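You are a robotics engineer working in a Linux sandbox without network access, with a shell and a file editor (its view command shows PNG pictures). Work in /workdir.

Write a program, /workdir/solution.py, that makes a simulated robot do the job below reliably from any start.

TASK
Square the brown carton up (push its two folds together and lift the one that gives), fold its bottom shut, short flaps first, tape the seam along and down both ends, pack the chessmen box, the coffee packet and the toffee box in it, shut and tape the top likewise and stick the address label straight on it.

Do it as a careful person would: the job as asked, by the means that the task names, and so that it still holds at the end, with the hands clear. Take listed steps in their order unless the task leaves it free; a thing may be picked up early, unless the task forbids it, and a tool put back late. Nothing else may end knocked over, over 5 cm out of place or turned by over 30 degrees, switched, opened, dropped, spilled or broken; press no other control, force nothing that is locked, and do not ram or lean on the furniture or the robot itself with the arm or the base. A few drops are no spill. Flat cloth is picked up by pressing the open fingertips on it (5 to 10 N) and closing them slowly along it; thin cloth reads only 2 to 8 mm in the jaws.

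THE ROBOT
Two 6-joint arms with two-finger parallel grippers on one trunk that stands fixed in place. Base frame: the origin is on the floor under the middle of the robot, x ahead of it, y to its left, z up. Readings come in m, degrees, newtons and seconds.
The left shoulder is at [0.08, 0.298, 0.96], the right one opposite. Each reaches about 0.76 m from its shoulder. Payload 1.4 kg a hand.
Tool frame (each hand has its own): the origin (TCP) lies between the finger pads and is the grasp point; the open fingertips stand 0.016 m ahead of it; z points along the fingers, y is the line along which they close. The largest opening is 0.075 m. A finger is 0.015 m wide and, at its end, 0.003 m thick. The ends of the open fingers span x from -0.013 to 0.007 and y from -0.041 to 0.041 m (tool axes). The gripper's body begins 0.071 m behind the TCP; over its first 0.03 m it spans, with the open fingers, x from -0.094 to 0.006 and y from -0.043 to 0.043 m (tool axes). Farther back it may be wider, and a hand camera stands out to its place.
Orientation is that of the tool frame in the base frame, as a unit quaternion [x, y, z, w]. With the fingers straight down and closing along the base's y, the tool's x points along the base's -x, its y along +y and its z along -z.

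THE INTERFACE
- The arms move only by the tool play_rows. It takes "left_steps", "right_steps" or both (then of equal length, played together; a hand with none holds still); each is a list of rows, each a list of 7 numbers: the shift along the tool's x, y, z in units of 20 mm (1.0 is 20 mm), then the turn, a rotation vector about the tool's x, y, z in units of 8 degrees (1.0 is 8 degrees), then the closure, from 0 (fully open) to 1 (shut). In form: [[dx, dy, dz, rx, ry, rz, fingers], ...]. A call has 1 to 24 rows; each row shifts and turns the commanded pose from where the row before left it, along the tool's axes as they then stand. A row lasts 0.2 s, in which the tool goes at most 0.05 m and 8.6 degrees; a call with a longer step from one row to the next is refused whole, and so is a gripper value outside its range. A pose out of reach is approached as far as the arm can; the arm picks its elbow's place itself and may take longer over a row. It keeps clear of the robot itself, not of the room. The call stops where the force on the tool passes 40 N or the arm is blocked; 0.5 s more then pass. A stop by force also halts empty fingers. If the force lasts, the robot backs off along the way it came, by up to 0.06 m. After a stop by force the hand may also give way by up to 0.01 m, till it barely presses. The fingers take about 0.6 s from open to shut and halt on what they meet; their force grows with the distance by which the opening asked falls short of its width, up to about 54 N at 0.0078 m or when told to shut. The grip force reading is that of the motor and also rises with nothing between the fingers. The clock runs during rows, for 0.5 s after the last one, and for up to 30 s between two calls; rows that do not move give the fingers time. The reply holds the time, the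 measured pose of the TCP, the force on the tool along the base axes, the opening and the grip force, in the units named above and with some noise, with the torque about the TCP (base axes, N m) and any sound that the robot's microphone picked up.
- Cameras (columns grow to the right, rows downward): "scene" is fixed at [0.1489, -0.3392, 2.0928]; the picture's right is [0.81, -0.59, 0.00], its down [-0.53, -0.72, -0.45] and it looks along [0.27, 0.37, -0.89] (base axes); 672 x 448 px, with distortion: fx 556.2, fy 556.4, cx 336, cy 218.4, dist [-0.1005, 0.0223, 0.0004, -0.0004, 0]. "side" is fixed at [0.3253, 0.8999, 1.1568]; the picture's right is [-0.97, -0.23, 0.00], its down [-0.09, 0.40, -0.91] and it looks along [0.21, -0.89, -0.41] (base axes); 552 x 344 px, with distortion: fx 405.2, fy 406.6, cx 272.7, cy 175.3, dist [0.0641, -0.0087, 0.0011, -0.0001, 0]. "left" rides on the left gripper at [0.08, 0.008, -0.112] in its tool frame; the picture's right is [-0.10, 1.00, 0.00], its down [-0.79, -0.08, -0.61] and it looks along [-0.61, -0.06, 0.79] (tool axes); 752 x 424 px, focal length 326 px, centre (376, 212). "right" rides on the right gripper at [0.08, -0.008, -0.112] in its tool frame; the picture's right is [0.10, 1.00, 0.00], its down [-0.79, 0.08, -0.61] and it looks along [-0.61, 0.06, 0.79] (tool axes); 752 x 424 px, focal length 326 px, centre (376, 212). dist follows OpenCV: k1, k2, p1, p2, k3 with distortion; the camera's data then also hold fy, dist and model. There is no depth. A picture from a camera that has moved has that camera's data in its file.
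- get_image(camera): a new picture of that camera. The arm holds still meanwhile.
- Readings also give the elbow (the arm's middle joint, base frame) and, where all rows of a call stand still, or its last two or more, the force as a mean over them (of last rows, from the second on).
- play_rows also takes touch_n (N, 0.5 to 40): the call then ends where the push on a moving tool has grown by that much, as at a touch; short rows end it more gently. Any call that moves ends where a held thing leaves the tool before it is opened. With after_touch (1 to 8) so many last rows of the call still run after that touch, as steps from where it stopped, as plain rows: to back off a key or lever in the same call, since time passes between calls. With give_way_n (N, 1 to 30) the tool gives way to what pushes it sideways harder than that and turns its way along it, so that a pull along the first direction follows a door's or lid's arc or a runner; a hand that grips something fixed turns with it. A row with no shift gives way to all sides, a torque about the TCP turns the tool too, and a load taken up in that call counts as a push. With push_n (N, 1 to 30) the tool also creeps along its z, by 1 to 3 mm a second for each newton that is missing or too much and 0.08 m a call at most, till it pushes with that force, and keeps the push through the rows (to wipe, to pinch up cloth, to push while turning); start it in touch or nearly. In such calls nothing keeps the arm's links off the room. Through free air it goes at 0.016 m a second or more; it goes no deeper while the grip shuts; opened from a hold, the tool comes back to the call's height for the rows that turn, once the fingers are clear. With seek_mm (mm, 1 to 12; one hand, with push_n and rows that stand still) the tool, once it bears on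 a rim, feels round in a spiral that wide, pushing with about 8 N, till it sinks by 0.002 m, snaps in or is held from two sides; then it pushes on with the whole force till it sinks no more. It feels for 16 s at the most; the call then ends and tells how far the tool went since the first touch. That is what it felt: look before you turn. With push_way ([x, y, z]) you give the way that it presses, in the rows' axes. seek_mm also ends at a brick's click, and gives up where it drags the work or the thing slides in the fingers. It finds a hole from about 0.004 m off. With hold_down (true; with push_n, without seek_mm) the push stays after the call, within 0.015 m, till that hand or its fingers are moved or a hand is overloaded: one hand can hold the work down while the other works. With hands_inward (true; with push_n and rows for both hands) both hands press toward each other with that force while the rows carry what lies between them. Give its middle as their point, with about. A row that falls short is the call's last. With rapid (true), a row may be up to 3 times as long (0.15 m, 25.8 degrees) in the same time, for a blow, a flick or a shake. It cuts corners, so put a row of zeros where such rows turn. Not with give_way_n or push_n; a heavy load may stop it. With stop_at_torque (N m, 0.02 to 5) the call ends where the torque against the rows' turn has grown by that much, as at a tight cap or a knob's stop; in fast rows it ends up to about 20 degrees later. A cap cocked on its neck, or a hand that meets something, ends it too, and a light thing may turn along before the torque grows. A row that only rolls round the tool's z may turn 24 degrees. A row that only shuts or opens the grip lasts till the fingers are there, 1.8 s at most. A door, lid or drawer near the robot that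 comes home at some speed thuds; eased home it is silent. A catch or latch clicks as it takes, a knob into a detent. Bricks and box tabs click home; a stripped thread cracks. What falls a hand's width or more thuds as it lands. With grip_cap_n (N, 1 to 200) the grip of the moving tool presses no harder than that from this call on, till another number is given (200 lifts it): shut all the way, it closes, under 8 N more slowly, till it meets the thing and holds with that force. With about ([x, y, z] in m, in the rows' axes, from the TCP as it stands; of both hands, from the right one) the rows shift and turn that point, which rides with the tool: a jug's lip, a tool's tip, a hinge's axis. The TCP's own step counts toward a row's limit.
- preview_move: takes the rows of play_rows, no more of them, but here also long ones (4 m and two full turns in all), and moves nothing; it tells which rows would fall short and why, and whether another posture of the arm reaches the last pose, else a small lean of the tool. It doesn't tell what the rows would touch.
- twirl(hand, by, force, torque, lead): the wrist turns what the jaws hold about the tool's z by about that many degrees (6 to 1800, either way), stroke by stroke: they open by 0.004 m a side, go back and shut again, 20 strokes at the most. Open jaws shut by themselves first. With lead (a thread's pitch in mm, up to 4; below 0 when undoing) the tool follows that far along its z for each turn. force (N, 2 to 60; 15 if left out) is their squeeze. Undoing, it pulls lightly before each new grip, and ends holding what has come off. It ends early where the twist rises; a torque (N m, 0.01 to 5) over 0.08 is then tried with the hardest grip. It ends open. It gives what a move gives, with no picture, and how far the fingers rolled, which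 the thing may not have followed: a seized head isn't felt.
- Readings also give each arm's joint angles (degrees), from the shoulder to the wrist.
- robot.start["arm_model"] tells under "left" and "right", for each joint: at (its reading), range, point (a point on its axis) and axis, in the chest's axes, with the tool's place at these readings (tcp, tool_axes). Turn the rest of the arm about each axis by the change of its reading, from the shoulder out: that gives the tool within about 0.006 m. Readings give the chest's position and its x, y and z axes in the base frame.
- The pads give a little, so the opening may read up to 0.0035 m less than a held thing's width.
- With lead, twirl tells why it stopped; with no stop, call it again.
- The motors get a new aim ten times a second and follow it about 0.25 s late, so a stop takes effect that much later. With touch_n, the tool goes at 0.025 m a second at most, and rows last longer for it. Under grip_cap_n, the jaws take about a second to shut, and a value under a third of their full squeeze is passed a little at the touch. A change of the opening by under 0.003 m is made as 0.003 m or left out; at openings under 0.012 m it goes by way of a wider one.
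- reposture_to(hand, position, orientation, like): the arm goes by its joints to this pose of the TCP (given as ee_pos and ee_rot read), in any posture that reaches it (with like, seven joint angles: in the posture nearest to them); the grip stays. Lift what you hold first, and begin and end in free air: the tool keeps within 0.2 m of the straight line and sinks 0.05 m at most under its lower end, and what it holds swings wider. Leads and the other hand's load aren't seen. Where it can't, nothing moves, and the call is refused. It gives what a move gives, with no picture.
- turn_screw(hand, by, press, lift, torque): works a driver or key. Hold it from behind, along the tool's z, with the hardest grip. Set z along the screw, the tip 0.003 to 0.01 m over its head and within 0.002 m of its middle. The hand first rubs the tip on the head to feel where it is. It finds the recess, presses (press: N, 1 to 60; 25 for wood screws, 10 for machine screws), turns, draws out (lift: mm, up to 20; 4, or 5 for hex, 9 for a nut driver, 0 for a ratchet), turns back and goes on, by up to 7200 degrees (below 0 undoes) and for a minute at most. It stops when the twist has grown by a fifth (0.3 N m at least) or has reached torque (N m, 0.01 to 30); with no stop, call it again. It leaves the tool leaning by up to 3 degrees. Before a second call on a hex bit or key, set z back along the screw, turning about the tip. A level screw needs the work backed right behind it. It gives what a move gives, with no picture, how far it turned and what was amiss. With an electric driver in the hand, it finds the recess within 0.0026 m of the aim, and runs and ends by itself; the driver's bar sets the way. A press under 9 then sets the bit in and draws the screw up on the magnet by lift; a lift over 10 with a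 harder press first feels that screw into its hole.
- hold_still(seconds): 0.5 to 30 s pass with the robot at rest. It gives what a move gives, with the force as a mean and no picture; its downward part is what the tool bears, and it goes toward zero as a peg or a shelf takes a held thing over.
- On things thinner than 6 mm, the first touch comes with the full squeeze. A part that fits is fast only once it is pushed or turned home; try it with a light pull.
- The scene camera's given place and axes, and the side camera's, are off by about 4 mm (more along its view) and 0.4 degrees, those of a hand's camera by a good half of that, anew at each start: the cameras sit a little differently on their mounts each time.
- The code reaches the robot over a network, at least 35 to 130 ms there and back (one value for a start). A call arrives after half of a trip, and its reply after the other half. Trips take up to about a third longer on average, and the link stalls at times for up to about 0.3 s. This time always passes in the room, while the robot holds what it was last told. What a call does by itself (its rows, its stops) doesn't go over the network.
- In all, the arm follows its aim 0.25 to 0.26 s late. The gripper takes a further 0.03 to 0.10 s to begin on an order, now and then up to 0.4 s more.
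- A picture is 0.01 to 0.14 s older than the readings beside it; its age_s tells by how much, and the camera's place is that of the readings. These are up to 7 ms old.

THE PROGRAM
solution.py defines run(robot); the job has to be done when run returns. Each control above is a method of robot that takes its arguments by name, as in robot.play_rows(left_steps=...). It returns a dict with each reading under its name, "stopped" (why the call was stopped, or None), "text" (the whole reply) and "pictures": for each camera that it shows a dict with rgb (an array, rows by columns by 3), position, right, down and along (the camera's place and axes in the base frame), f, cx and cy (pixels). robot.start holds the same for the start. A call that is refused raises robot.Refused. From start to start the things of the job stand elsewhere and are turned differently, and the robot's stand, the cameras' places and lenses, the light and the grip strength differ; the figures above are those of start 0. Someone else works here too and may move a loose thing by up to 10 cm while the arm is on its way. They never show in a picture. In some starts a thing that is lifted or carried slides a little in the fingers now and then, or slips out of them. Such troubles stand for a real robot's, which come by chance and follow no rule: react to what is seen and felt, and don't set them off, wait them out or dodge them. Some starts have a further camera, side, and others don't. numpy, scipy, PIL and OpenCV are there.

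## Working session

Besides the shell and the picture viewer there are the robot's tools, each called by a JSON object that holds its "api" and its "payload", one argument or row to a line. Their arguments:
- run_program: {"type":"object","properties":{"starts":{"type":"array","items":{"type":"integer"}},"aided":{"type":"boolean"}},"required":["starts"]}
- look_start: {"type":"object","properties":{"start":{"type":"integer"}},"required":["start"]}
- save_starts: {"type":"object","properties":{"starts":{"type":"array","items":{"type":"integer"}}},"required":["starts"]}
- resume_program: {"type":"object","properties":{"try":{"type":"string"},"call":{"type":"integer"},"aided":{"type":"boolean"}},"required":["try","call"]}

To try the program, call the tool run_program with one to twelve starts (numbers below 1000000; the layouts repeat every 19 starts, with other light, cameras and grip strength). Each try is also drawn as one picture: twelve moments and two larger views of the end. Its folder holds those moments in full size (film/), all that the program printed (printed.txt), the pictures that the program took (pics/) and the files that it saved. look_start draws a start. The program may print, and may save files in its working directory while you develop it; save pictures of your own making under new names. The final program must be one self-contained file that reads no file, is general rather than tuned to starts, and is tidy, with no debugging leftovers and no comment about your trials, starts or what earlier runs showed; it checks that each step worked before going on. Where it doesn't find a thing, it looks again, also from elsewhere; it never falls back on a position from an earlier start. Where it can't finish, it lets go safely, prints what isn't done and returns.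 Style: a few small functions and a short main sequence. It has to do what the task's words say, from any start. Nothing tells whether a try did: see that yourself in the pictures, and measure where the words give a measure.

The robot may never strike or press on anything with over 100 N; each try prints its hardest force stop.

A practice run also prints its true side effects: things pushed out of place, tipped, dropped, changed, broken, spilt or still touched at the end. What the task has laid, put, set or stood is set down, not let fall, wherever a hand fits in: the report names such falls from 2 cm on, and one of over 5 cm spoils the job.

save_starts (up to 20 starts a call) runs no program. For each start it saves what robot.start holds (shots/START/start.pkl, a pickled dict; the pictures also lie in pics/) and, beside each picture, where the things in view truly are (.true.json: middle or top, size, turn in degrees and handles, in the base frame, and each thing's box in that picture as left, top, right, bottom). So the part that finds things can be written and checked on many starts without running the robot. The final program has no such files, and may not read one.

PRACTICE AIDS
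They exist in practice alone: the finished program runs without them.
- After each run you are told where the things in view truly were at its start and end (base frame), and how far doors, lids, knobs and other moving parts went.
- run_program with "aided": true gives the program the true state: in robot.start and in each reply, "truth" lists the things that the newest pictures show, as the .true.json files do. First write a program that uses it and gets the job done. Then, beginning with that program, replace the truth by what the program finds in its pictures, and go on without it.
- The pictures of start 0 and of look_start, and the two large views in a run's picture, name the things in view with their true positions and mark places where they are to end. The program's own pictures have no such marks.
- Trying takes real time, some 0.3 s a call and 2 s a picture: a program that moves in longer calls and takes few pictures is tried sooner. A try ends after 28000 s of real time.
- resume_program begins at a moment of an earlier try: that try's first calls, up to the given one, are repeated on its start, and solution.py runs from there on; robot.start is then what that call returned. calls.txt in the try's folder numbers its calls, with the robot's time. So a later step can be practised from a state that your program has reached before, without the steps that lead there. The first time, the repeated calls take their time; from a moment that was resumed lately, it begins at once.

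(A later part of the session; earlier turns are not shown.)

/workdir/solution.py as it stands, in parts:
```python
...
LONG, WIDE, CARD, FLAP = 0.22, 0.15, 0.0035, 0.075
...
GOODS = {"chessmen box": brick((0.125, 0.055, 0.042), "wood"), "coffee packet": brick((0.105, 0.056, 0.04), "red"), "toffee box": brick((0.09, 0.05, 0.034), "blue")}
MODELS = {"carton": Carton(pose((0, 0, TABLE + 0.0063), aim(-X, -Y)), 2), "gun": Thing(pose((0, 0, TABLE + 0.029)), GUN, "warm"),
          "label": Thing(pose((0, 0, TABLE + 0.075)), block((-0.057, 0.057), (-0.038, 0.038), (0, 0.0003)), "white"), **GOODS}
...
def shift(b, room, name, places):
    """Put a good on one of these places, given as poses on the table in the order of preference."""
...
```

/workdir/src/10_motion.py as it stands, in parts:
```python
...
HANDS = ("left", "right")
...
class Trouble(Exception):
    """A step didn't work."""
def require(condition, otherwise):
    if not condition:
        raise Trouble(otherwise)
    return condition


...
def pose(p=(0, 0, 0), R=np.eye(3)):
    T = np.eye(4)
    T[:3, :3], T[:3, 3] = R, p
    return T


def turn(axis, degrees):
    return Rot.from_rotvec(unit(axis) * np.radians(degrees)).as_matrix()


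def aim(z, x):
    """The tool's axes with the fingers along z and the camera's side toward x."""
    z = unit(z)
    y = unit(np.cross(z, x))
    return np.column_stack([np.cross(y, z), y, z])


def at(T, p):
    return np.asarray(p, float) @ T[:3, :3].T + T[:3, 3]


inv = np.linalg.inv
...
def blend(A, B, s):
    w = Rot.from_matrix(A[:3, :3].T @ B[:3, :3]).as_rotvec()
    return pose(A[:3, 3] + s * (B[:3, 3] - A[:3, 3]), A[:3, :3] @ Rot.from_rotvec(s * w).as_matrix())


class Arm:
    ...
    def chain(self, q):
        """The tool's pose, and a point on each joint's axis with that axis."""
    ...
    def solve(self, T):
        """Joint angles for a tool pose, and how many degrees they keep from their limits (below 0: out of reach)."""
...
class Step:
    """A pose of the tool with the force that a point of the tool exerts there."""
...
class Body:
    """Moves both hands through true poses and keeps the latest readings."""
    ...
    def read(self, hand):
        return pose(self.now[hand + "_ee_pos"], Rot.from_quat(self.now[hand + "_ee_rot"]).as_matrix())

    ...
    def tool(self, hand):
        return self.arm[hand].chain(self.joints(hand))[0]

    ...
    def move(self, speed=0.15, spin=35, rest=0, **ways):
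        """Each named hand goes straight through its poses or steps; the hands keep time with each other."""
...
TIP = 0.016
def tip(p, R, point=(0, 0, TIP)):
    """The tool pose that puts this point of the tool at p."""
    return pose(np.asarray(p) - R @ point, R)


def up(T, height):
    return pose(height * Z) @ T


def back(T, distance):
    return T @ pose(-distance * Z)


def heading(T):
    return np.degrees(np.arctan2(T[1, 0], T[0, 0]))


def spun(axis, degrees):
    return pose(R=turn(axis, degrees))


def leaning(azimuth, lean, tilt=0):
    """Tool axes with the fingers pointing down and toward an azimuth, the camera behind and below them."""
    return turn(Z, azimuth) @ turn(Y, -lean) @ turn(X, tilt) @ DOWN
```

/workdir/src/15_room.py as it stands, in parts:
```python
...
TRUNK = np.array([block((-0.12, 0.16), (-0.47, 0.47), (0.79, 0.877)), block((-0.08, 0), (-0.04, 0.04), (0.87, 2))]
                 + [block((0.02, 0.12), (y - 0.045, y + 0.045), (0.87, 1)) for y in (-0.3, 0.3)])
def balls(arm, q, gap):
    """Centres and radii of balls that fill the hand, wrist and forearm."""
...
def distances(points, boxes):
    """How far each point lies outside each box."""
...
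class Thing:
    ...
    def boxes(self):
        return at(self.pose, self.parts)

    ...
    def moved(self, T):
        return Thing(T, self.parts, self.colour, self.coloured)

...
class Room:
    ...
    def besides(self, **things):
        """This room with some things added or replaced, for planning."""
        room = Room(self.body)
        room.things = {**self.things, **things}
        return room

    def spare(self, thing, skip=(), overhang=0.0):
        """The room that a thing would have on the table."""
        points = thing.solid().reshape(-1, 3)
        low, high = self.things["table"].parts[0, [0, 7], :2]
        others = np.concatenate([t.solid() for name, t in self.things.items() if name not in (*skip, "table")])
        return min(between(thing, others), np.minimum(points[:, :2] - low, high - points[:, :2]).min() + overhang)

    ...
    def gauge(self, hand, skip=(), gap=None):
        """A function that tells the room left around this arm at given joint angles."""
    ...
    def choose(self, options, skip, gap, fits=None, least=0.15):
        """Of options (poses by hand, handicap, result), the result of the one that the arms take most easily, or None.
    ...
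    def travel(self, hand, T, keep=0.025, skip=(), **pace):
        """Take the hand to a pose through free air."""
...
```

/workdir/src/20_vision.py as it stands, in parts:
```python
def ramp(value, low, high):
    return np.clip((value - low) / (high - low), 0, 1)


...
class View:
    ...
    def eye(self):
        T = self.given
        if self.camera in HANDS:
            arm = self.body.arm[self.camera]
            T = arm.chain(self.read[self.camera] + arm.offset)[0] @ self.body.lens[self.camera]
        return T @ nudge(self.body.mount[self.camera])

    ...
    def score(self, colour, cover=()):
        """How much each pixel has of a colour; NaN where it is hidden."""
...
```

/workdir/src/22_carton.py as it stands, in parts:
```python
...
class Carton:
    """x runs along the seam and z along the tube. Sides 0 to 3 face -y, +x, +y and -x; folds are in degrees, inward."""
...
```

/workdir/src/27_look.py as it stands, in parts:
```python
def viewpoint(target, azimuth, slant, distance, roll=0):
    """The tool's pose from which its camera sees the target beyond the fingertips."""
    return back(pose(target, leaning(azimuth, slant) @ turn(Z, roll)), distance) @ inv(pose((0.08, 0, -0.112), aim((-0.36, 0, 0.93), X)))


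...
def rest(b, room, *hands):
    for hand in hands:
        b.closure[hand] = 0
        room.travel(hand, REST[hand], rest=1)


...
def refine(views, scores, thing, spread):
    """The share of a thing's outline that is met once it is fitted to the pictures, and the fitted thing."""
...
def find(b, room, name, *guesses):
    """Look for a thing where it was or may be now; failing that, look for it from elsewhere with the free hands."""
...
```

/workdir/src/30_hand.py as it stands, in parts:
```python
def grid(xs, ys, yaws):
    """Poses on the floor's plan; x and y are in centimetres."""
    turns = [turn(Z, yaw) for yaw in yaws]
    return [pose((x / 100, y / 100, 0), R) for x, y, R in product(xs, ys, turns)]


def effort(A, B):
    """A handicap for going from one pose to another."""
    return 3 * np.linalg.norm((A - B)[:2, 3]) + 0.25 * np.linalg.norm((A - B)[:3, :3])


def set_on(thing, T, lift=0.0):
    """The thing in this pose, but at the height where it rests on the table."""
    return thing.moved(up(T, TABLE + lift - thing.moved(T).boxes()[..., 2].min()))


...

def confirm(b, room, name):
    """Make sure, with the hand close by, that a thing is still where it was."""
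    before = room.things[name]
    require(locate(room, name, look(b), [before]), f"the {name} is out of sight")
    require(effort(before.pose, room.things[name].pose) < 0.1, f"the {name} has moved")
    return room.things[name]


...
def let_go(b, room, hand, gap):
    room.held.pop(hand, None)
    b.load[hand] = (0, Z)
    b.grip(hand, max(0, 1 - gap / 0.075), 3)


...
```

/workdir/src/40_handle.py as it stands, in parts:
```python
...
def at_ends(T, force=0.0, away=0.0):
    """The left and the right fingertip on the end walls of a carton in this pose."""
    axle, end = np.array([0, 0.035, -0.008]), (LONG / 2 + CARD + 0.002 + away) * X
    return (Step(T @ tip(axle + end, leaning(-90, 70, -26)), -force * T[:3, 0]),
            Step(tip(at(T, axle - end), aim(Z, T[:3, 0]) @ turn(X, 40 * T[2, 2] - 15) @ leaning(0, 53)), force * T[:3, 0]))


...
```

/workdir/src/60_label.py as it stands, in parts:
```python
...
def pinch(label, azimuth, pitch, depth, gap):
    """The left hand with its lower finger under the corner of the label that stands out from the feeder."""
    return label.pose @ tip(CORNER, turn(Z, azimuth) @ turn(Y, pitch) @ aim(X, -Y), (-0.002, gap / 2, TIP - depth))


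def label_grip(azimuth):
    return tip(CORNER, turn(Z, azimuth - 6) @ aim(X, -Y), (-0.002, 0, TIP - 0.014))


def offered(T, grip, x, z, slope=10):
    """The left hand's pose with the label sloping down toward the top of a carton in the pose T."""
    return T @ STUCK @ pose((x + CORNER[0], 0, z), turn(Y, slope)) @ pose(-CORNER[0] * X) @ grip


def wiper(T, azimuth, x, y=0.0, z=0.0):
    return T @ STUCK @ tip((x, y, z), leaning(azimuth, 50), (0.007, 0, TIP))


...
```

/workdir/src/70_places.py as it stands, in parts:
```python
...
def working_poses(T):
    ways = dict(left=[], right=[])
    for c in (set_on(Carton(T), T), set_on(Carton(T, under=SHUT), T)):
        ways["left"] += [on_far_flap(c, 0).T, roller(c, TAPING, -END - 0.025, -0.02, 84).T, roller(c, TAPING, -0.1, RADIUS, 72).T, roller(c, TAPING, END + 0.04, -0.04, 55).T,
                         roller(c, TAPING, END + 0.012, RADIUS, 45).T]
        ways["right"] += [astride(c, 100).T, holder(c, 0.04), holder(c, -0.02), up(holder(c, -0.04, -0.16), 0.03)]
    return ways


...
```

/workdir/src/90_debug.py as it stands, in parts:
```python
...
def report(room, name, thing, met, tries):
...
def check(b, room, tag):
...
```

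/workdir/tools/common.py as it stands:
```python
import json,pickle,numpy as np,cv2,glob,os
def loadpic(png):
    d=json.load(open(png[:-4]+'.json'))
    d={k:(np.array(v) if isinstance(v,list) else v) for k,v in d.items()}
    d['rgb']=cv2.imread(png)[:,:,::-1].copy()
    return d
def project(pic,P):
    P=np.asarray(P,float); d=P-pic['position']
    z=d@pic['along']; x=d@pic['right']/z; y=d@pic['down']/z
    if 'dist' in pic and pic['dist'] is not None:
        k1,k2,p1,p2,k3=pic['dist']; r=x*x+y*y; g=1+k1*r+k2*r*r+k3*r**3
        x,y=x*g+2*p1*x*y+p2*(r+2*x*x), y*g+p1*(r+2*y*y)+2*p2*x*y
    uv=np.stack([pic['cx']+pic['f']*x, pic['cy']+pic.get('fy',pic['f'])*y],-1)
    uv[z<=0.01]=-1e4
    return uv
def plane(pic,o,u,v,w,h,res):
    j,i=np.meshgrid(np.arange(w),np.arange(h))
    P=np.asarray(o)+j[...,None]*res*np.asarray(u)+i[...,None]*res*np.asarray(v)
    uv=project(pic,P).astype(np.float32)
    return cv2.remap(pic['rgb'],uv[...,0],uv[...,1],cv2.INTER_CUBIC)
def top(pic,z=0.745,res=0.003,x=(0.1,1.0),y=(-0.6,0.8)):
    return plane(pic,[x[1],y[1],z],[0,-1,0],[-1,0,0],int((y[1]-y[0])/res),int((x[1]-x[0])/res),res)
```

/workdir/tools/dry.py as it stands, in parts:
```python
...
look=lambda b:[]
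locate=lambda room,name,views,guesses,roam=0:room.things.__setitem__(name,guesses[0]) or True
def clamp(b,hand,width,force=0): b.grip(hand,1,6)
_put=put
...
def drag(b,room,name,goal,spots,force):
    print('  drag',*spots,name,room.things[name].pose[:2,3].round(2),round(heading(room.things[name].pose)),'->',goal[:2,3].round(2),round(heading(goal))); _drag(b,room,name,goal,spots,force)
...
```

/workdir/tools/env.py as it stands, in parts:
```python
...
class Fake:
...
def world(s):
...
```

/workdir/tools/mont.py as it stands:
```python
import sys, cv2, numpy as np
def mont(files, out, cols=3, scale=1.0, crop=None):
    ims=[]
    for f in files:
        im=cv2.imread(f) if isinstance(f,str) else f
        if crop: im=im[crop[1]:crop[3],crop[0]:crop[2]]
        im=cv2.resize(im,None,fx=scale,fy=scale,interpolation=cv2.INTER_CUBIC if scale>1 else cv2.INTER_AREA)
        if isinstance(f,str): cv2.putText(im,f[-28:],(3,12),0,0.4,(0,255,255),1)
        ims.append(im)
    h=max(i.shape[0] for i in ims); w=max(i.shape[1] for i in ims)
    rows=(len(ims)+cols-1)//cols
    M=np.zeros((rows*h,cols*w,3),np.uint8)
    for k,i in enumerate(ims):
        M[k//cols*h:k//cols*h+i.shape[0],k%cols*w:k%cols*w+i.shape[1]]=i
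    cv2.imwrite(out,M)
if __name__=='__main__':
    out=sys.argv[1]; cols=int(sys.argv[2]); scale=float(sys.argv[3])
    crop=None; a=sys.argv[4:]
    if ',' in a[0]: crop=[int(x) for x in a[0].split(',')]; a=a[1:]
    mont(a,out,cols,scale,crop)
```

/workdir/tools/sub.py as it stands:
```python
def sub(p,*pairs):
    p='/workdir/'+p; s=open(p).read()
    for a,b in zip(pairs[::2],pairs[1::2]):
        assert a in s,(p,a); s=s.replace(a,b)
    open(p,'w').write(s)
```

```bash
cd /workdir && cat > tools/l1.py <<'E'
exec(open('/workdir/tools/env.py').read())
b=Body(Fake(16))
def ez(h,P): return min(min(m,80-abs(q[4]-90)) for q,m in map(b.arm[h].solve,P))
for xy in ((0.40,0.13),(0.44,0.12)):
    print(xy,'psi',*['%4d'%p for p in range(-60,121,15)])
    Ts=[pose((*xy,0.794),turn(Z,p)) for p in range(-60,121,15)]
    for a in (-30,-50,-70,-90,-110): print('  left a=%4d    '%a,*['%4d'%ez('left',[offered(T,label_grip(a),0,z) for z in(0.06,0.01)]) for T in Ts])
    for w in (30,50,70,90,110): print('  right w=%4d   '%w,*['%4d'%ez('right',[wiper(T,w,*p) for p in ((0.02,-0.08,0.03),(0.025,),(-0.04,))]) for T in Ts])
print('pick',*['%8d'%a for a in range(-120,-9,15)])
for s in (0,1,2,3,4,5,7,8,11,13,14,16):
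    b,room=world(s); L=room.things['label']; g=room.gauge('left',('carton','fingers','gun',*GOODS,*HANDS),0.03)
    f=lambda a,p:min(ez('left',[pinch(L,a,p,d,0.024) for d in(-0.02,0.015)]),1000*g(b.arm['left'].solve(pinch(L,a,p,-0.02,0.024))[0]))
    print('%4d'%s,*['%4d/%3d'%(f(a,35),f(a,50)) for a in range(-120,-9,15)],L.pose[:2,3].round(2),round(heading(L.pose)))
E
python3 tools/l1.py
```

```text
(0.4, 0.13) psi  -60  -45  -30  -15    0   15   30   45   60   75   90  105  120
  left a= -30      -31    0    0    0  -36  -71  -74  -25  -35   -4  -23  -42  -66
  left a= -50      -64  -39  -11   -4   -9  -46  -76  -74  -38  -48   -4  -26  -45
  left a= -70      -87  -69  -43  -25   -7  -26  -55  -76  -72  -47  -12   -6  -31
  left a= -90     -121  -73  -72  -45  -33  -38  -44  -60  -72  -68  -51  -35  -53
  left a=-110     -137  -97  -75  -64  -47  -39  -64  -55  -61  -67  -63  -51  -41
  right w=  30     -95  -28   33   44   55   68   67   54   43   12  -47 -111 -171
  right w=  50     -12   38   48   59   70   62   49   39    2  -63 -132 -193 -242
  right w=  70      42   52   65   67   58   45   36   -5  -77 -147 -209 -258 -294
  right w=  90      58   63   65   54   42   33  -12  -86 -156 -218 -268 -304 -327
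  right w= 110      62   64   51   39   12  -37  -92 -160 -221 -270 -308 -331 -340
(0.44, 0.12) psi  -60  -45  -30  -15    0   15   30   45   60   75   90  105  120
  left a= -30      -49   -1    3    3  -23  -46  -49  -22  -37    0  -26  -52  -68
  left a= -50      -86  -59  -11   -2   -4  -31  -52  -53  -30  -10    0  -29  -60
  left a= -70     -141  -75  -61  -31   -6  -18  -39  -55  -54  -37  -13  -33  -35
  left a= -90     -179 -122  -73  -59  -42  -64  -32  -45  -54  -52  -40  -26  -19
  left a=-110     -195 -153 -102  -76  -60  -50  -92  -42  -47  -51  -49  -41  -31
  right w=  30    -100  -31   28   46   58   72   64   51   31  -21  -84 -151 -210
  right w=  50     -18   33   51   63   72   59   47   27  -33 -103 -173 -233 -280
  right w=  70      39   56   68   69   55   43   24  -43 -117 -189 -249 -297 -331
  right w=  90      61   68   65   51   39    3  -50 -127 -198 -259 -307 -342 -361
  right w= 110      67   61   48   25  -19  -73 -132 -202 -262 -310 -345 -365 -370
pick     -120     -105      -90      -75      -60      -45      -30      -15
   0   25/ 39   29/ 44   38/ 50   42/ 46   29/ 31   17/ 16    3/  0  -14/-18 [ 0.43 -0.09] 6
   1    4/-34   40/  6   42/ 37   31/ 31   13/ 17  -37/  2  -23/-15  -68/-34 [ 0.36 -0.31] 7
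   2   27/ 42   35/ 48   45/ 56   36/ 41   27/ 27  -61/ 10  -83/ -6 -108/-27 [ 0.31 -0.16] -1
   3    6/-24   39/ 19   47/ 51   35/ 37   22/ 23   11/  8   -3/ -7  -23/-26 [ 0.36 -0.28] 2
   4   29/ 45   40/ 49   45/ 49  -62/ -6 -112/-62 -143/-87 -157/-99 -159/-103 [ 0.26 -0.2 ] 0
   5   25/ 40   26/ 42   33/ 47   28/ 41   19/ 33   14/ 23  -47/  6 -104/-12 [ 0.31 -0.09] -7
   7   29/ 46   40/ 49   39/ 42  -50/ -2 -147/-55 -151/-89 -176/-102 -172/-116 [ 0.26 -0.2 ] 5
   8   26/ 41   33/ 46   43/ 54   41/ 44   29/ 30   17/ 15    2/ -1  -16/-19 [ 0.44 -0.13] 8
  11  -20/-27   28/ 24   36/ 49   48/ 53   36/ 38   24/ 24   12/  9   -3/ -7 [ 0.46 -0.15] 0
  13   29/ 39   29/ 41  -38/ -2 -128/-66 -152/-100 -171/-117 -177/-126 -185/-126 [ 0.25 -0.09] 10
  14   22/ -1   16/  1   13/  7  -71/-36 -143/-89 -170/-116 -187/-136 -196/-132 [ 0.23 -0.18] -3
  16   27/ -2   38/ 40   47/ 51   35/ 37   24/ 23   11/  8  -31/ -7  -23/-26 [ 0.35 -0.26] 1
```

```bash
cd /workdir && ls runs | tail -16 | head -5; python3 tools/mont.py v/a.png 3 0.7 $(ls -v runs/065*/pics/*.png | tail -5 | grep -v scene) $(ls -v runs/067*/pics/*.png | tail -9 | sed -n '2p;4p')
```

```text
064_start16
065_start16
066_start16
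067_start16
068_start0
```

View /workdir/v/a.png

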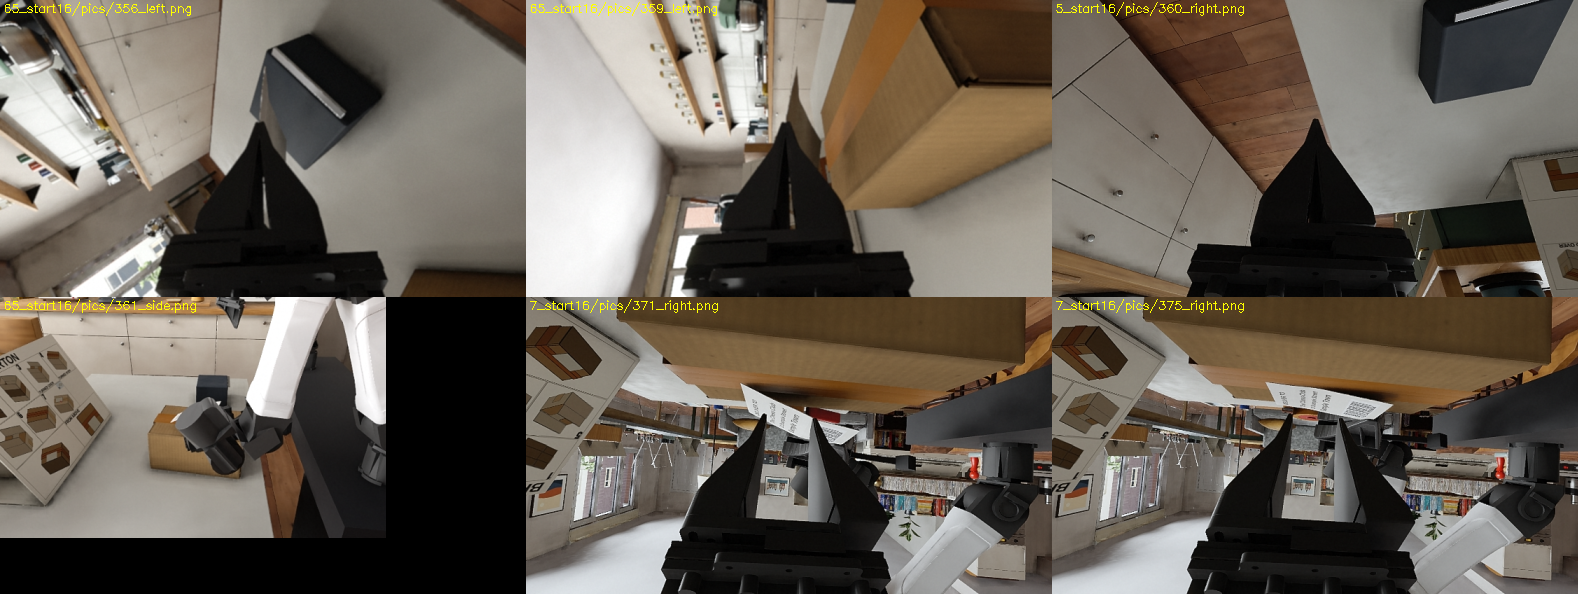

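```bash
cd /workdir && cat > src/60_label.py <<'E'


STUCK = pose((0, 0.028, TOP))


def pinch(T, azimuth, pitch, depth=0.015, gap=0.0):
    """The left hand with its lower finger under the free left corner of a label in the pose T."""
    corner = (0.011 * ramp(-azimuth, 55, 110) - 0.057, 0.038, 0)
    return T @ tip(corner, turn(Z, azimuth) @ turn(Y, pitch) @ aim(X, -Y), (-0.002, gap / 2, TIP - depth))


def wiper(T, azimuth, x, y=-0.012, z=0.0):
    return T @ STUCK @ tip((x, y, z), leaning(azimuth, 50), (0.007, 0, TIP))


def labelling_place(room):
    """A pose of the shut carton, and the angles of the hands, at which the label can be taken and wiped on."""
    carton, label, options = room.things["carton"], room.things["label"].pose, []
    goals = [carton.pose] + [set_on(carton, pose(room.places["work"].pose[:3, 3]) @ T).pose for T in grid((0, 2, 4), (-2, 0, 2, 4), range(-10, 41, 5))]
    for azimuth, pitch, wiping in product(range(-110, -69, 10), (35, 42, 50), (45, 60, 75)):
        taking = [pinch(label, azimuth, pitch, depth, 0.024) for depth in (-0.02, 0.015)]
        left = [up(pinch(STUCK, azimuth + error, 27), z) for z in (0.1, 0.02) for error in (-6, 6)]
        right = [wiper(np.eye(4), wiping, *p) for p in ((0.02, -0.08, 0.03), (0.025,), (-0.04, 0.012))]
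        handicap = abs(pitch - 42) / 100 + abs(azimuth + 85) / 200 - wiping / 400
        options += [(dict(left=[*(T @ left), *taking], right=T @ right), handicap + 0.3 * effort(T, carton.pose) + 0.45 * (T is not carton.pose),
                     (T, azimuth, pitch, wiping)) for T in goals]

    def fits(option):
        later = room.besides(carton=carton.moved(option[0]))
        hand = later.gauge("left", ("fingers", "right"), 0.03)(room.body.arm["left"].solve(pinch(label, *option[1:3], -0.02, 0.024))[0])
        return min(hand, later.spare(later.things["carton"], ("carton",), 0.05)) / 0.015

    return require(room.choose(options, ("carton", "fingers"), 0.03, fits), "there is no room to stick the label on")


def take_label(b, room, azimuth, pitch):
    b.closure["left"] = 0.6
    room.travel("left", pinch(room.things["label"].pose, azimuth, pitch, -0.02, 0.024), keep=0.015, rest=2)
    hand = partial(pinch, confirm(b, room, "label").pose, azimuth, pitch)
    b.move(left=[hand(-0.015, 0.024), hand(0.015, 0.022)], speed=0.03)
    b.closure["left"] = 1
    b.move(left=hand(0.015, 0.012), rest=1)
    check(b, room, "pinched")
    room.held["left"] = ("label", pinch(np.eye(4), azimuth, 0))
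    b.move(left=up(hand(0.015, 0.012), 0.12), speed=0.08)


def landing(b, room):
    """See how the label hangs; returns the left hand's way that rolls it down about its lowest corner, straight on the carton."""
    H, views = b.tool("left"), look(b)
    fingers = at(room.held["left"][1], TIP * Z)
    guesses = [MODELS["label"].moved(H @ inv(room.held["left"][1]) @ pose(fingers, turn((1, 2, 0), droop)) @ pose(-fingers)) for droop in (5, 15, 25)]
    met, label = max((refine(views, [v.score("white") for v in views], guess, np.repeat([0.008, 10], 3)) for guess in guesses), key=lambda found: found[0])
    report(room, "label", label, met, 0)  # dbg
    print("   hangs", np.round(Rot.from_matrix((room.held["left"][1] @ inv(H) @ label.pose)[:3, :3]).as_rotvec(degrees=True)), (at(inv(label.pose) @ H, TIP * Z) - fingers).round(3))  # dbg
    require(met > 0.33, "the label isn't in the fingers")
    low, tilt = min(label.boxes()[0], key=lambda p: p[2]), pose(R=Rot.align_vectors([Z], [label.pose[:3, 2]])[0].as_matrix())
    rolls = [pose(low) @ blend(np.eye(4), tilt, s) @ pose(-low) for s in np.linspace(0, 1, 6)]
    across = confirm(b, room, "carton", views).pose @ STUCK @ inv(rolls[-1] @ label.pose)
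    return [across @ tip(at(roll @ H, TIP * Z), H[:3, :3]) for roll in rolls[:-1]]


def stick_label(b, room, azimuth, wiping):
    """Lay the label down, hold it with the right fingertips while the left hand lets go, and wipe it flat."""
    room.travel("left", up(pinch(room.things["carton"].pose @ STUCK, azimuth, 27), 0.11), keep=0.05)
    b.closure["right"] = 0.6
    room.travel("right", viewpoint(at(room.things["carton"].pose @ STUCK, 0.04 * Z), 70, 55, 0.36), rest=2)
    way = landing(b, room)
    hand = partial(wiper, room.things["carton"].pose, wiping)
    room.travel("right", hand(0.02, -0.08, 0.03))
    b.move(left=[up(way[0], 0.015), *way], speed=0.03)
    check(b, room, "laid")
    b.move(right=[hand(0.025, z=0.02), hand(0.025), Step(hand(0.025), -8 * Z)], speed=0.06, rest=2)
    let_go(b, room, "left", 0.019)
    room.things["label"] = room.things["label"].moved(room.things["carton"].pose @ STUCK)
    b.move(left=up(back(way[-1], 0.04), -0.01), speed=0.02)
    check(b, room, "out")
    rest(b, room, "left")
    b.move(right=[Step(hand(-0.04, 0.012), -8 * Z), hand(-0.04, 0.012), hand(-0.04, 0, 0.03)], speed=0.04)
    rest(b, room, "right")
    check(b, room, "wiped")
    find(b, room, "label")


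def address(b, room):
    for _ in range(4):
        T, azimuth, pitch, wiping = labelling_place(room)
        carton = room.things["carton"]
        print("label", T[:2, 3], round(heading(T)), azimuth, pitch, wiping, room.ease)  # dbg
        if T is carton.pose:
            take_label(b, room, azimuth, pitch)
            return stick_label(b, room, azimuth, wiping)
        way = np.sign(heading(T) - heading(carton.pose))
        drag(b, room, "carton", T @ spun(Z, 5 * way), dict(left=(-0.08 * way, 0.084, 0.01), right=(0.08 * way, -0.084, 0.01)), 0)
    raise Trouble("the carton doesn't turn")
E
python3 - <<'E'
import sys; sys.path.insert(0,'/workdir/tools')
from sub import sub
sub('src/30_hand.py','def confirm(b, room, name):','def confirm(b, room, name, views=None):','locate(room, name, look(b), [before])','locate(room, name, views or look(b), [before])')
sub('src/70_places.py','''    ways = dict(left=[], right=[])
''','''    ways = {hand: [step.T] for hand, step in zip(HANDS, at_ends(set_on(Carton(T), T).pose, away=0.025))}
''')
E
python3 tools/dry.py 16,0,1,2,3,4 > /tmp/a.txt 2>&1 & python3 tools/dry.py 5,7,8,11,13,14 > /tmp/b.txt 2>&1; wait; cat /tmp/a.txt /tmp/b.txt | grep -v "put left gun \[\(.*\)\] -> \[\1\]"
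```

```text
#### layout 16
place work [0.44 0.06] 44 (0.77, 0.27)
place lying [0.48 0.04] 109 (0.97, 0.04)
place packing [0.37 0.18] 44 (0.49, 0.15)
flat [0.4221 0.1128] 0 0.08 True (0.97, 0.0)
  put left gun [0.42 0.41] -> [0.41 0.57] -40 (1.0, 0.16)
  put right toffee box [0.6  0.01] -> [ 0.64 -0.2 ] 60 (0.49, 0.23)
 5 shut and tape  2s arms=19(tape:47) 
  put right chessmen box [ 0.53 -0.23] -> [ 0.42 -0.06] 60 (1.0, 0.16)
  put right coffee packet [ 0.65 -0.32] -> [ 0.46 -0.06] 20 (0.92, 0.32)
  put right toffee box [ 0.64 -0.2 ] -> [ 0.46 -0.02] 60 (0.41, 0.25)
 11 shut and tape  2s arms=19(tape:47) 
label [0.44 0.06] 44 -90 42 60 (0.97, -0.12)
Traceback (most recent call last):
  File "/workdir/tools/dry.py", line 40, in <module>
    try: review(b,room); step(b,room)
                         ~~~~^^^^^^^^
  File "/workdir/src/60_label.py", line 92, in address
    return stick_label(b, room, azimuth, wiping)
  File "/workdir/src/60_label.py", line 68, in stick_label
    way = landing(b, room)
  File "/workdir/src/60_label.py", line 53, in landing
    met, label = max((refine(views, [v.score("white") for v in views], guess, np.repeat([0.008, 10], 3)) for guess in guesses), key=lambda found: found[0])
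                 ~~~^^^^^^^^^^^^^^^^^^^^^^^^^^^^^^^^^^^^^^^^^^^^^^^^^^^^^^^^^^^^^^^^^^^^^^^^^^^^^^^^^^^^^^^^^^^^^^^^^^^^^^^^^^^^^^^^^^^^^^^^^^^^^^^^^^^^^^^
  File "/workdir/src/60_label.py", line 53, in <genexpr>
    met, label = max((refine(views, [v.score("white") for v in views], guess, np.repeat([0.008, 10], 3)) for guess in guesses), key=lambda found: found[0])
                      ~~~~~~^^^^^^^^^^^^^^^^^^^^^^^^^^^^^^^^^^^^^^^^^^^^^^^^^^^^^^^^^^^^^^^^^^^^^^^^^^^^
  File "/workdir/src/27_look.py", line 105, in refine
    x, met = fit(views, scores, model, spread, (0.02, 0.012, 0.006, 0.004))
             ~~~^^^^^^^^^^^^^^^^^^^^^^^^^^^^^^^^^^^^^^^^^^^^^^^^^^^^^^^^^^^
  File "/workdir/src/20_vision.py", line 131, in fit
    seen, shown = zip(*(match(view, score, boxes, reach) for view, score, boxes in zip(views, scores, model(x))))
    ^^^^^^^^^^^
ValueError: not enough values to unpack (expected 2, got 0)
#### layout 5
 1 plan the work 1s !! there is no work place @ plan_places:36/reserve:8/require:20
  rows 4
#### layout 7
place work [0.43 0.1 ] 48 (0.63, 0.13)
place lying [0.47 0.08] 109 (1.0, 0.04)
place packing [0.36 0.21] 48 (0.33, 0.16)
flat [0.4  0.16] 6 0.08 False (1.0, 0.58)
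  put left gun [0.33 0.46] -> [0.32 0.6 ] -30 (1.0, 0.15)
  drag left right carton [0.37 0.11] -43 -> [0.4  0.16] -84
 5 shut and tape  2s arms=16(tape:46/draw:41) 
  put right chessmen box [ 0.51 -0.3 ] -> [ 0.3  -0.06] 0 (1.0, 0.2)
  put right coffee packet [ 0.6  -0.11] -> [ 0.46 -0.02] 20 (0.8, 0.23)
  put right toffee box [ 0.47 -0.13] -> [ 0.46 -0.06] 20 (0.82, 0.09)
 11 shut and tape  2s arms=19(tape:47) 
label [0.43 0.1 ] 48 -100 42 45 (0.96, -0.04)
Traceback (most recent call last):
  File "/workdir/tools/dry.py", line 40, in <module>
    try: review(b,room); step(b,room)
                         ~~~~^^^^^^^^
  File "/workdir/src/60_label.py", line 92, in address
    return stick_label(b, room, azimuth, wiping)
  File "/workdir/src/60_label.py", line 68, in stick_label
    way = landing(b, room)
  File "/workdir/src/60_label.py", line 53, in landing
    met, label = max((refine(views, [v.score("white") for v in views], guess, np.repeat([0.008, 10], 3)) for guess in guesses), key=lambda found: found[0])
                 ~~~^^^^^^^^^^^^^^^^^^^^^^^^^^^^^^^^^^^^^^^^^^^^^^^^^^^^^^^^^^^^^^^^^^^^^^^^^^^^^^^^^^^^^^^^^^^^^^^^^^^^^^^^^^^^^^^^^^^^^^^^^^^^^^^^^^^^^^^
  File "/workdir/src/60_label.py", line 53, in <genexpr>
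    met, label = max((refine(views, [v.score("white") for v in views], guess, np.repeat([0.008, 10], 3)) for guess in guesses), key=lambda found: found[0])
                      ~~~~~~^^^^^^^^^^^^^^^^^^^^^^^^^^^^^^^^^^^^^^^^^^^^^^^^^^^^^^^^^^^^^^^^^^^^^^^^^^^^
  File "/workdir/src/27_look.py", line 105, in refine
    x, met = fit(views, scores, model, spread, (0.02, 0.012, 0.006, 0.004))
             ~~~^^^^^^^^^^^^^^^^^^^^^^^^^^^^^^^^^^^^^^^^^^^^^^^^^^^^^^^^^^^
  File "/workdir/src/20_vision.py", line 131, in fit
    seen, shown = zip(*(match(view, score, boxes, reach) for view, score, boxes in zip(views, scores, model(x))))
    ^^^^^^^^^^^
ValueError: not enough values to unpack (expected 2, got 0)
```

```bash
cd /workdir && cat > tools/l2.py <<'E'
exec(open('/workdir/tools/env.py').read())
for s in (16,5,7):
  b,room=world(s); arm=b.arm['right']; print(s,arm.offset.round(1),arm.shift.round(3))
  for xy in ((0.407,0.138),(0.38,0.13),(0.40,0.11)):
    c=set_on(Carton(np.eye(4),over=SHUT),pose((*xy,0),turn(Z,48))); T=c.pose; out=[]
    for roll,lean in ((25,53),(35,53),(45,53),(25,43),(35,43),(45,43),(35,35)):
        P=tip(at(T,np.array([0,0.035,-0.008])-(LONG/2+CARD+0.027)*X),aim(Z,T[:3,0])@turn(X,roll)@leaning(0,lean)); q,m=arm.solve(P)
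        C,r=balls(arm,q,0); d=distances(C,TRUNK).min(1)-r; up_=np.linspace(*arm.chain(q)[1][1:3],7)
        out.append(f'{roll}/{lean}: m{m:.0f} t{d.min()*1000:.0f}@{d.argmin()} c{(distances(C+0.025*T[:3,0],c.boxes()).min(1)-r)[:28].min()*1000:.0f}')
    print(' ',xy,*out,sep=' | ')
E
python3 tools/l2.py
```

```text
16 [-0.8  0.7  0.1  0.8 -3.4 -1.4] [ 0.005 -0.009  0.002]
  | (0.407, 0.138) | 25/53: m34 t-2@27 c39 | 35/53: m33 t-0@27 c29 | 45/53: m32 t1@27 c20 | 25/43: m45 t16@27 c28 | 35/43: m43 t18@27 c16 | 45/43: m42 t21@27 c2 | 35/35: m53 t40@27 c7
  | (0.38, 0.13) | 25/53: m29 t-28@27 c39 | 35/53: m27 t-27@27 c29 | 45/53: m26 t-26@27 c20 | 25/43: m39 t-1@27 c28 | 35/43: m37 t-3@27 c16 | 45/43: m35 t-4@27 c2 | 35/35: m46 t20@27 c7
  | (0.4, 0.11) | 25/53: m28 t-9@27 c39 | 35/53: m27 t-7@27 c29 | 45/53: m26 t-6@27 c20 | 25/43: m39 t10@27 c28 | 35/43: m38 t12@27 c16 | 45/43: m36 t14@27 c2 | 35/35: m47 t34@27 c7
5 [-0.2  0.6 -0.4 -2.6 -0.2 -4. ] [-0.01   0.001  0.001]
  | (0.407, 0.138) | 25/53: m35 t-2@27 c39 | 35/53: m33 t-0@27 c29 | 45/53: m33 t1@27 c20 | 25/43: m45 t16@27 c28 | 35/43: m44 t18@27 c16 | 45/43: m43 t21@27 c2 | 35/35: m54 t40@27 c7
  | (0.38, 0.13) | 25/53: m29 t-28@27 c39 | 35/53: m28 t-27@27 c29 | 45/53: m26 t-26@27 c20 | 25/43: m39 t-1@27 c28 | 35/43: m38 t-3@27 c16 | 45/43: m36 t-4@27 c2 | 35/35: m47 t20@27 c7
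  | (0.4, 0.11) | 25/53: m29 t-9@27 c39 | 35/53: m28 t-7@27 c29 | 45/53: m27 t-6@27 c20 | 25/43: m40 t10@27 c28 | 35/43: m39 t12@27 c16 | 45/43: m38 t14@27 c2 | 35/35: m48 t34@27 c7
7 [-0.3  0.2  0.6 -0.  -2.5  1.6] [ 0.009 -0.004 -0.   ]
  | (0.407, 0.138) | 25/53: m34 t-2@27 c39 | 35/53: m32 t-0@27 c29 | 45/53: m31 t1@27 c20 | 25/43: m44 t16@27 c28 | 35/43: m42 t18@27 c16 | 45/43: m41 t21@27 c2 | 35/35: m52 t40@27 c7
  | (0.38, 0.13) | 25/53: m28 t-28@27 c39 | 35/53: m26 t-27@27 c29 | 45/53: m25 t-26@27 c20 | 25/43: m38 t-1@27 c28 | 35/43: m36 t-3@27 c16 | 45/43: m34 t-4@27 c2 | 35/35: m45 t20@27 c7
  | (0.4, 0.11) | 25/53: m28 t-9@27 c39 | 35/53: m26 t-7@27 c29 | 45/53: m25 t-6@27 c20 | 25/43: m38 t10@27 c28 | 35/43: m37 t12@27 c16 | 45/43: m36 t14@27 c2 | 35/35: m46 t34@27 c7
```

```bash
cd /workdir && sed -i 's/for roll,lean in ((25,53).*$/for roll,lean,sp in ((25,50,0),(25,50,30),(25,50,-30),(25,47,45),(25,47,-45)):/; s/@leaning(0,lean)); q/@leaning(0,lean)@turn(Z,sp)); q/; s/for s in (16,5,7)/for s in (16,)/; s/{roll}\/{lean}:/{sp}\/{lean}:/' tools/l2.py && python3 tools/l2.py
```

```text
16 [-0.8  0.7  0.1  0.8 -3.4 -1.4] [ 0.005 -0.009  0.002]
  | (0.407, 0.138) | 0/50: m37 t2@27 c36 | 30/50: m36 t7@27 c30 | -30/50: m37 t40@27 c44 | 45/47: m37 t32@27 c27 | -45/47: m39 t66@27 c42
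  | (0.38, 0.13) | 0/50: m32 t-20@27 c36 | 30/50: m30 t7@27 c30 | -30/50: m32 t13@27 c44 | 45/47: m31 t32@27 c27 | -45/47: m34 t39@27 c42
  | (0.4, 0.11) | 0/50: m31 t-5@27 c36 | 30/50: m30 t7@27 c30 | -30/50: m31 t33@27 c44 | 45/47: m31 t32@27 c27 | -45/47: m33 t59@27 c42
```

```bash
cd /workdir && python3 - <<'E'
import sys; sys.path.insert(0,'/workdir/tools')
from sub import sub
sub('src/40_handle.py','''    return (Step(T @ tip(axle + end, leaning(-90, 70, -26)), -force * T[:3, 0]),
            Step(tip(at(T, axle - end), aim(Z, T[:3, 0]) @ turn(X, 40 * T[2, 2] - 15) @ leaning(0, 53)), force * T[:3, 0]))''',
'''    pivot = aim(Z, T[:3, 0]) @ turn(X, 40 * T[2, 2] - 15) @ leaning(0, 51) @ turn(Z, -35 * T[2, 2])
    return Step(T @ tip(axle + end, leaning(-90, 70, -26)), -force * T[:3, 0]), Step(tip(at(T, axle - end), pivot), force * T[:3, 0])''')
s=open('/workdir/src/60_label.py').read()
i=s.index('def labelling_place'); j=s.index('def take_label')
s=s[:i]+'''def label_angles(room):
    """The left hand's azimuth and pitch on the label, and the right hand's azimuth on the carton."""
    T, label = room.things["carton"].pose, room.things["label"].pose
    left = [({"left": [up(pinch(T @ STUCK, azimuth + error, 27), z) for z in (0.1, 0.02) for error in (-6, 6)] + [pinch(label, azimuth, pitch, depth, 0.024) for depth in (-0.02, 0.015)]},
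             abs(pitch - 42) / 100 + abs(azimuth + 85) / 200, (azimuth, pitch)) for azimuth, pitch in product(range(-115, -69, 5), (35, 42, 50))]
    right = [({"right": [wiper(T, azimuth, *p) for p in ((0.02, -0.08, 0.03), (0.025,), (-0.04, 0.012))]}, -azimuth / 400, azimuth) for azimuth in range(30, 91, 10)]
    return [require(room.choose(options, ("fingers",), 0.03), "there is no room to stick the label on") for options in (left, right)]


'''+s[j:s.index('def address')]+'''def address(b, room):
    (azimuth, pitch), wiping = label_angles(room)
    print("label", azimuth, pitch, wiping)  # dbg
    take_label(b, room, azimuth, pitch)
    stick_label(b, room, azimuth, wiping)
'''
open('/workdir/src/60_label.py','w').write(s)
sub('tools/dry.py','def clamp','refine=lambda views,scores,thing,spread:(1,thing)\nreport=lambda *a:0\ndef clamp')
E
cat > tools/dryall.sh <<'E'
#!/bin/bash
cd /workdir; python3 tools/dry.py ${1:-16,0,1,2,3,4} $3 > /tmp/a.txt 2>&1 & python3 tools/dry.py ${2:-5,7,8,11,13,14} $3 > /tmp/b.txt 2>&1; wait; cat /tmp/a.txt /tmp/b.txt | grep -v "put left gun \[\(.*\)\] -> \[\1\]" | grep -v "hangs\|rows\|^ *[0-9]* shut and tape .*s arms=1[5-9](tape:[0-9a-z:/]*) *$" | sed 's/chessmen box/chess/; s/coffee packet/coffee/; s/toffee box/toffee/; s/place //; s/ \+/ /g; s/0\././g; s/\[ /[/g; s/put right/R/; s/put left/L/' | tr '\n' ';' | sed 's/#### layout/\n##/g'; echo
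E
chmod +x tools/dryall.sh; tools/dryall.sh
```

```text
## 16;work [.4 .06] 48 (.88, .21);lying [.48 .05] 109 (1.0, .16);packing [.34 .18] 48 (.69, .12);flat [.4221 .1128] 0 .08 True (.97, .0); L gun [.42 .41] -> [.41 .57] -40 (1.0, .16); R toffee [.6 .01] -> [.64 -.2 ] 60 (.49, .23); R chess [.53 -.23] -> [.42 -.06] 60 (1.0, .16); R coffee [.65 -.32] -> [.46 -.06] 20 (.92, .32); R toffee [.64 -.2 ] -> [.46 -.02] 60 (.41, .25);label -110 42 60; 12 stick the labe 1s room=-17(l address:77/take_label:34) arms=9(address:78/stick_label:62) ; L gun [.41 .57] -> [.42 .41] 10 (1.0, .16);
## 0;work [.4 .13] 48 (.54, .0);lying [.43 .14] 103 (.98, .09);packing [.39 .25] 48 (.39, .04);flat [.42 .26] -2 .2 False (.98, .71); L gun [.41 .52] -> [.38 .69] -30 (1.0, .15); drag left right carton [.47 .23] -106 -> [.42 .26] -92; 5 shut and tape 3s arms=19(tape:47) room=-5(l fold:107/fold_near:67) ; R chess [.65 -.04] -> [.54 .14] 40 (.92, .72); R coffee [.63 -.2 ] -> [.42 .06] 20 (.32, .66); 9 pack the coffe 2s room=5(r shift:31/pick:49) ; L toffee [.68 .18] -> [.54 .18] 40 (.44, .23); 11 shut and tape 2s room=-3(l fold:107/fold_near:67) arms=19(tape:47) ;label -115 50 50; 12 stick the labe 1s room=-18(l address:77/take_label:34) arms=6(address:78/stick_label:62) ; L gun [.38 .69] -> [.41 .52] 9 (1.0, .15);
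## 1;work [.41 .06] 48 (.85, .21);lying [.49 .05] 109 (1.0, .16);packing [.34 .17] 48 (.81, .16);flat [.42 .12] -10 .08 False (1.0, .5); L gun [.3 .44] -> [.26 .57] -20 (1.0, .27); R chess [.38 -.14] -> [.32 -.16] 150 (1.0, .12); L toffee [.54 .02] -> [.56 .36] -90 (.57, .29); 2 make room 9s ; drag left right carton [.37 .11] -102 -> [.4 .12] -92; R chess [.32 -.16] -> [.32 -.06] 180 (1.0, .12); R coffee [.6 -.16] -> [.48 -.04] 20 (.8, .29);label -105 42 60; 12 stick the labe 1s room=-20(l address:77/take_label:34) arms=-1(address:77/take_label:34) ; L gun [.26 .57] -> [.3 .44] 9 (1.0, .27);
## 2;work [.4 .07] 48 (.78, .18);lying [.48 .08] 103 (.99, .15);packing [.34 .18] 48 (.89, .13);flat [.44 .12] -2 .08 False (1.0, .52); L gun [.39 .42] -> [.35 .6 ] -30 (1.0, .15); drag left right carton [.4 .12] -109 -> [.44 .12] -92; R chess [.55 -.16] -> [.46 -.02] -120 (1.0, .13); R coffee [.62 -.36] -> [.4 -.02] 20 (.85, .35); L toffee [.6 .11] -> [.54 .12] 80 (.44, .38);label -110 42 60; 12 stick the labe 1s room=-17(l address:77/take_label:34) arms=9(address:78/stick_label:62) ; L gun [.35 .6 ] -> [.39 .42] -2 (1.0, .15);
## 3;work [.38 .07] 48 (.77, .19);lying [.44 .08] 115 (1.0, .18);packing [.31 .18] 48 (.57, .16);flat [.44 .12] -2 .08 False (1.0, .49); L gun [.33 .45] -> [.26 .6 ] -20 (1.0, .14); R chess [.48 -.12] -> [.56 -.36] 0 (1.0, .21); drag left right carton [.44 .16] -87 -> [.44 .12] -92; R chess [.56 -.36] -> [.46 -.06] 20 (1.0, .26); 8 pack the chess 2s arms=20(pack:93/stow:64) ; R coffee [.54 -.25] -> [.46 -.06] 20 (1.0, .21); 9 pack the coffe 2s arms=21(pack:93/stow:64) ; 11 shut and tape 3s arms=19(tape:47) room=4(l fold:107/fold_near:67) ;label -110 42 60; travel left lacks .05; 12 stick the labe 6s ml=-3(address:77/take_label:34) room=-17(l address:77/take_label:34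) arms=9(address:78/stick_label:62) ; L gun [.26 .6 ] -> [.33 .45] 17 (1.0, .14);
## 4;work [.37 .06] 48 (.83, .23);lying [.47 .06] 109 (1.0, .23);packing [.33 .18] 48 (.75, .07);flat [.44 .12] -2 .08 False (1.0, .56); L gun [.32 .46] -> [.26 .57] -20 (1.0, .11); R chess [.47 -.14] -> [.32 -.36] 0 (.97, .16); R toffee [.56 -.04] -> [.56 -.16] -90 (.39, .21); drag left right carton [.33 .17] -90 -> [.44 .12] -92; R chess [.32 -.36] -> [.32 -.06] 0 (1.0, .18); R coffee [.45 -.25] -> [.44 -.06] -120 (1.0, .15); R toffee [.56 -.16] -> [.48 -.06] -100 (.55, .14); 11 shut and tape 3s room=-37(l fold:107/fold_near:67) arms=19(tape:47) ;label -115 42 70; 12 stick the labe 1s room=-13(l address:77/take_label:34) arms=10(address:78/stick_label:62) ; L gun [.26 .57] -> [.32 .46] 11 (1.0, .11);
## 5;work [.4 .13] 44 (.53, .02);lying [.41 .15] 103 (.99, .15);packing [.33 .23] 44 (.61, .17);flat [.4 .22] 6 .16 False (.91, .71); 2 make room 3s !! the tape gun can't be moved @ make_room:50/park_gun:31/move_gun:17/require:20;
## 7;work [.4 .06] 48 (.83, .21);lying [.48 .06] 109 (1.0, .17);packing [.33 .17] 48 (.51, .16);flat [.4 .16] 6 .08 False (1.0, .58); L gun [.33 .46] -> [.32 .6 ] -30 (1.0, .15); R coffee [.6 -.11] -> [.6 -.2] -30 (.8, .14); R toffee [.47 -.13] -> [.44 -.2 ] 0 (.82, .06); 2 make room 9s ; drag left right carton [.37 .11] -43 -> [.42 .14] -84; R chess [.51 -.3 ] -> [.46 -.06] 20 (1.0, .18); R coffee [.6 -.2] -> [.46 -.06] 20 (.93, .23); R toffee [.44 -.2 ] -> [.44 -.06] 20 (.82, .11);label -105 42 60; 12 stick the labe 1s room=-20(l address:77/take_label:34) arms=9(address:78/stick_label:62) ; L gun [.32 .6 ] -> [.33 .46] 28 (1.0, .15);
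## 8;work [.39 .06] 48 (.84, .21);lying [.46 .12] 103 (1.0, .26);packing [.39 .19] 48 (.63, .06);flat [.42 .22] -2 .12 False (1.0, .64); L gun [.39 .45] -> [.38 .66] -30 (1.0, .17); drag left right carton [.52 .16] -107 -> [.42 .22] -92; drag left toffee [.67 .07] -85 -> [.61 .09] -85; R chess [.69 -.23] -> [.4 . ] 20 (.37, 1.13); R coffee [.53 -.28] -> [.44 .02] 40 (.91, .26); L toffee [.61 .09] -> [.54 .06] -100 (.47, .19); 12 stick the labe 0s !! there is no room to stick the label on @ address:75/label_angles:22/require:20;
## 11;work [.45 .08] 44 (.15, .24);lying [.47 .09] 109 (1.0, .15); 1 plan the work 2s !! there is no packing @ plan_places:38/reserve:8/require:20;
## 13;work [.4 .14] 48 (.53, .03);lying [.44 .12] 115 (1.0, .07);packing [.33 .24] 48 (.6, .17);flat [.42 .18] -10 .08 False (1.0, .49); L gun [.36 .56] -> [.29 .63] -20 (1.0, .08); R chess [.44 -. ] -> [.36 -.28] 180 (.91, .52); drag left right carton [.44 .21] -100 -> [.42 .18] -100; 3 square the car 1s mr=2(square:86/overbend:74) !! a pose is out of reach @ square:86/overbend:74/move:206/order:123;
## 14;work [.4 .06] 48 (.84, .21);lying [.48 .06] 109 (1.0, .17);packing [.33 .17] 48 (.51, .16);flat [.42 .12] -10 .08 False (1.0, .53); 2 make room 3s !! the tape gun can't be moved @ make_room:50/park_gun:31/move_gun:17/require:20;
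```

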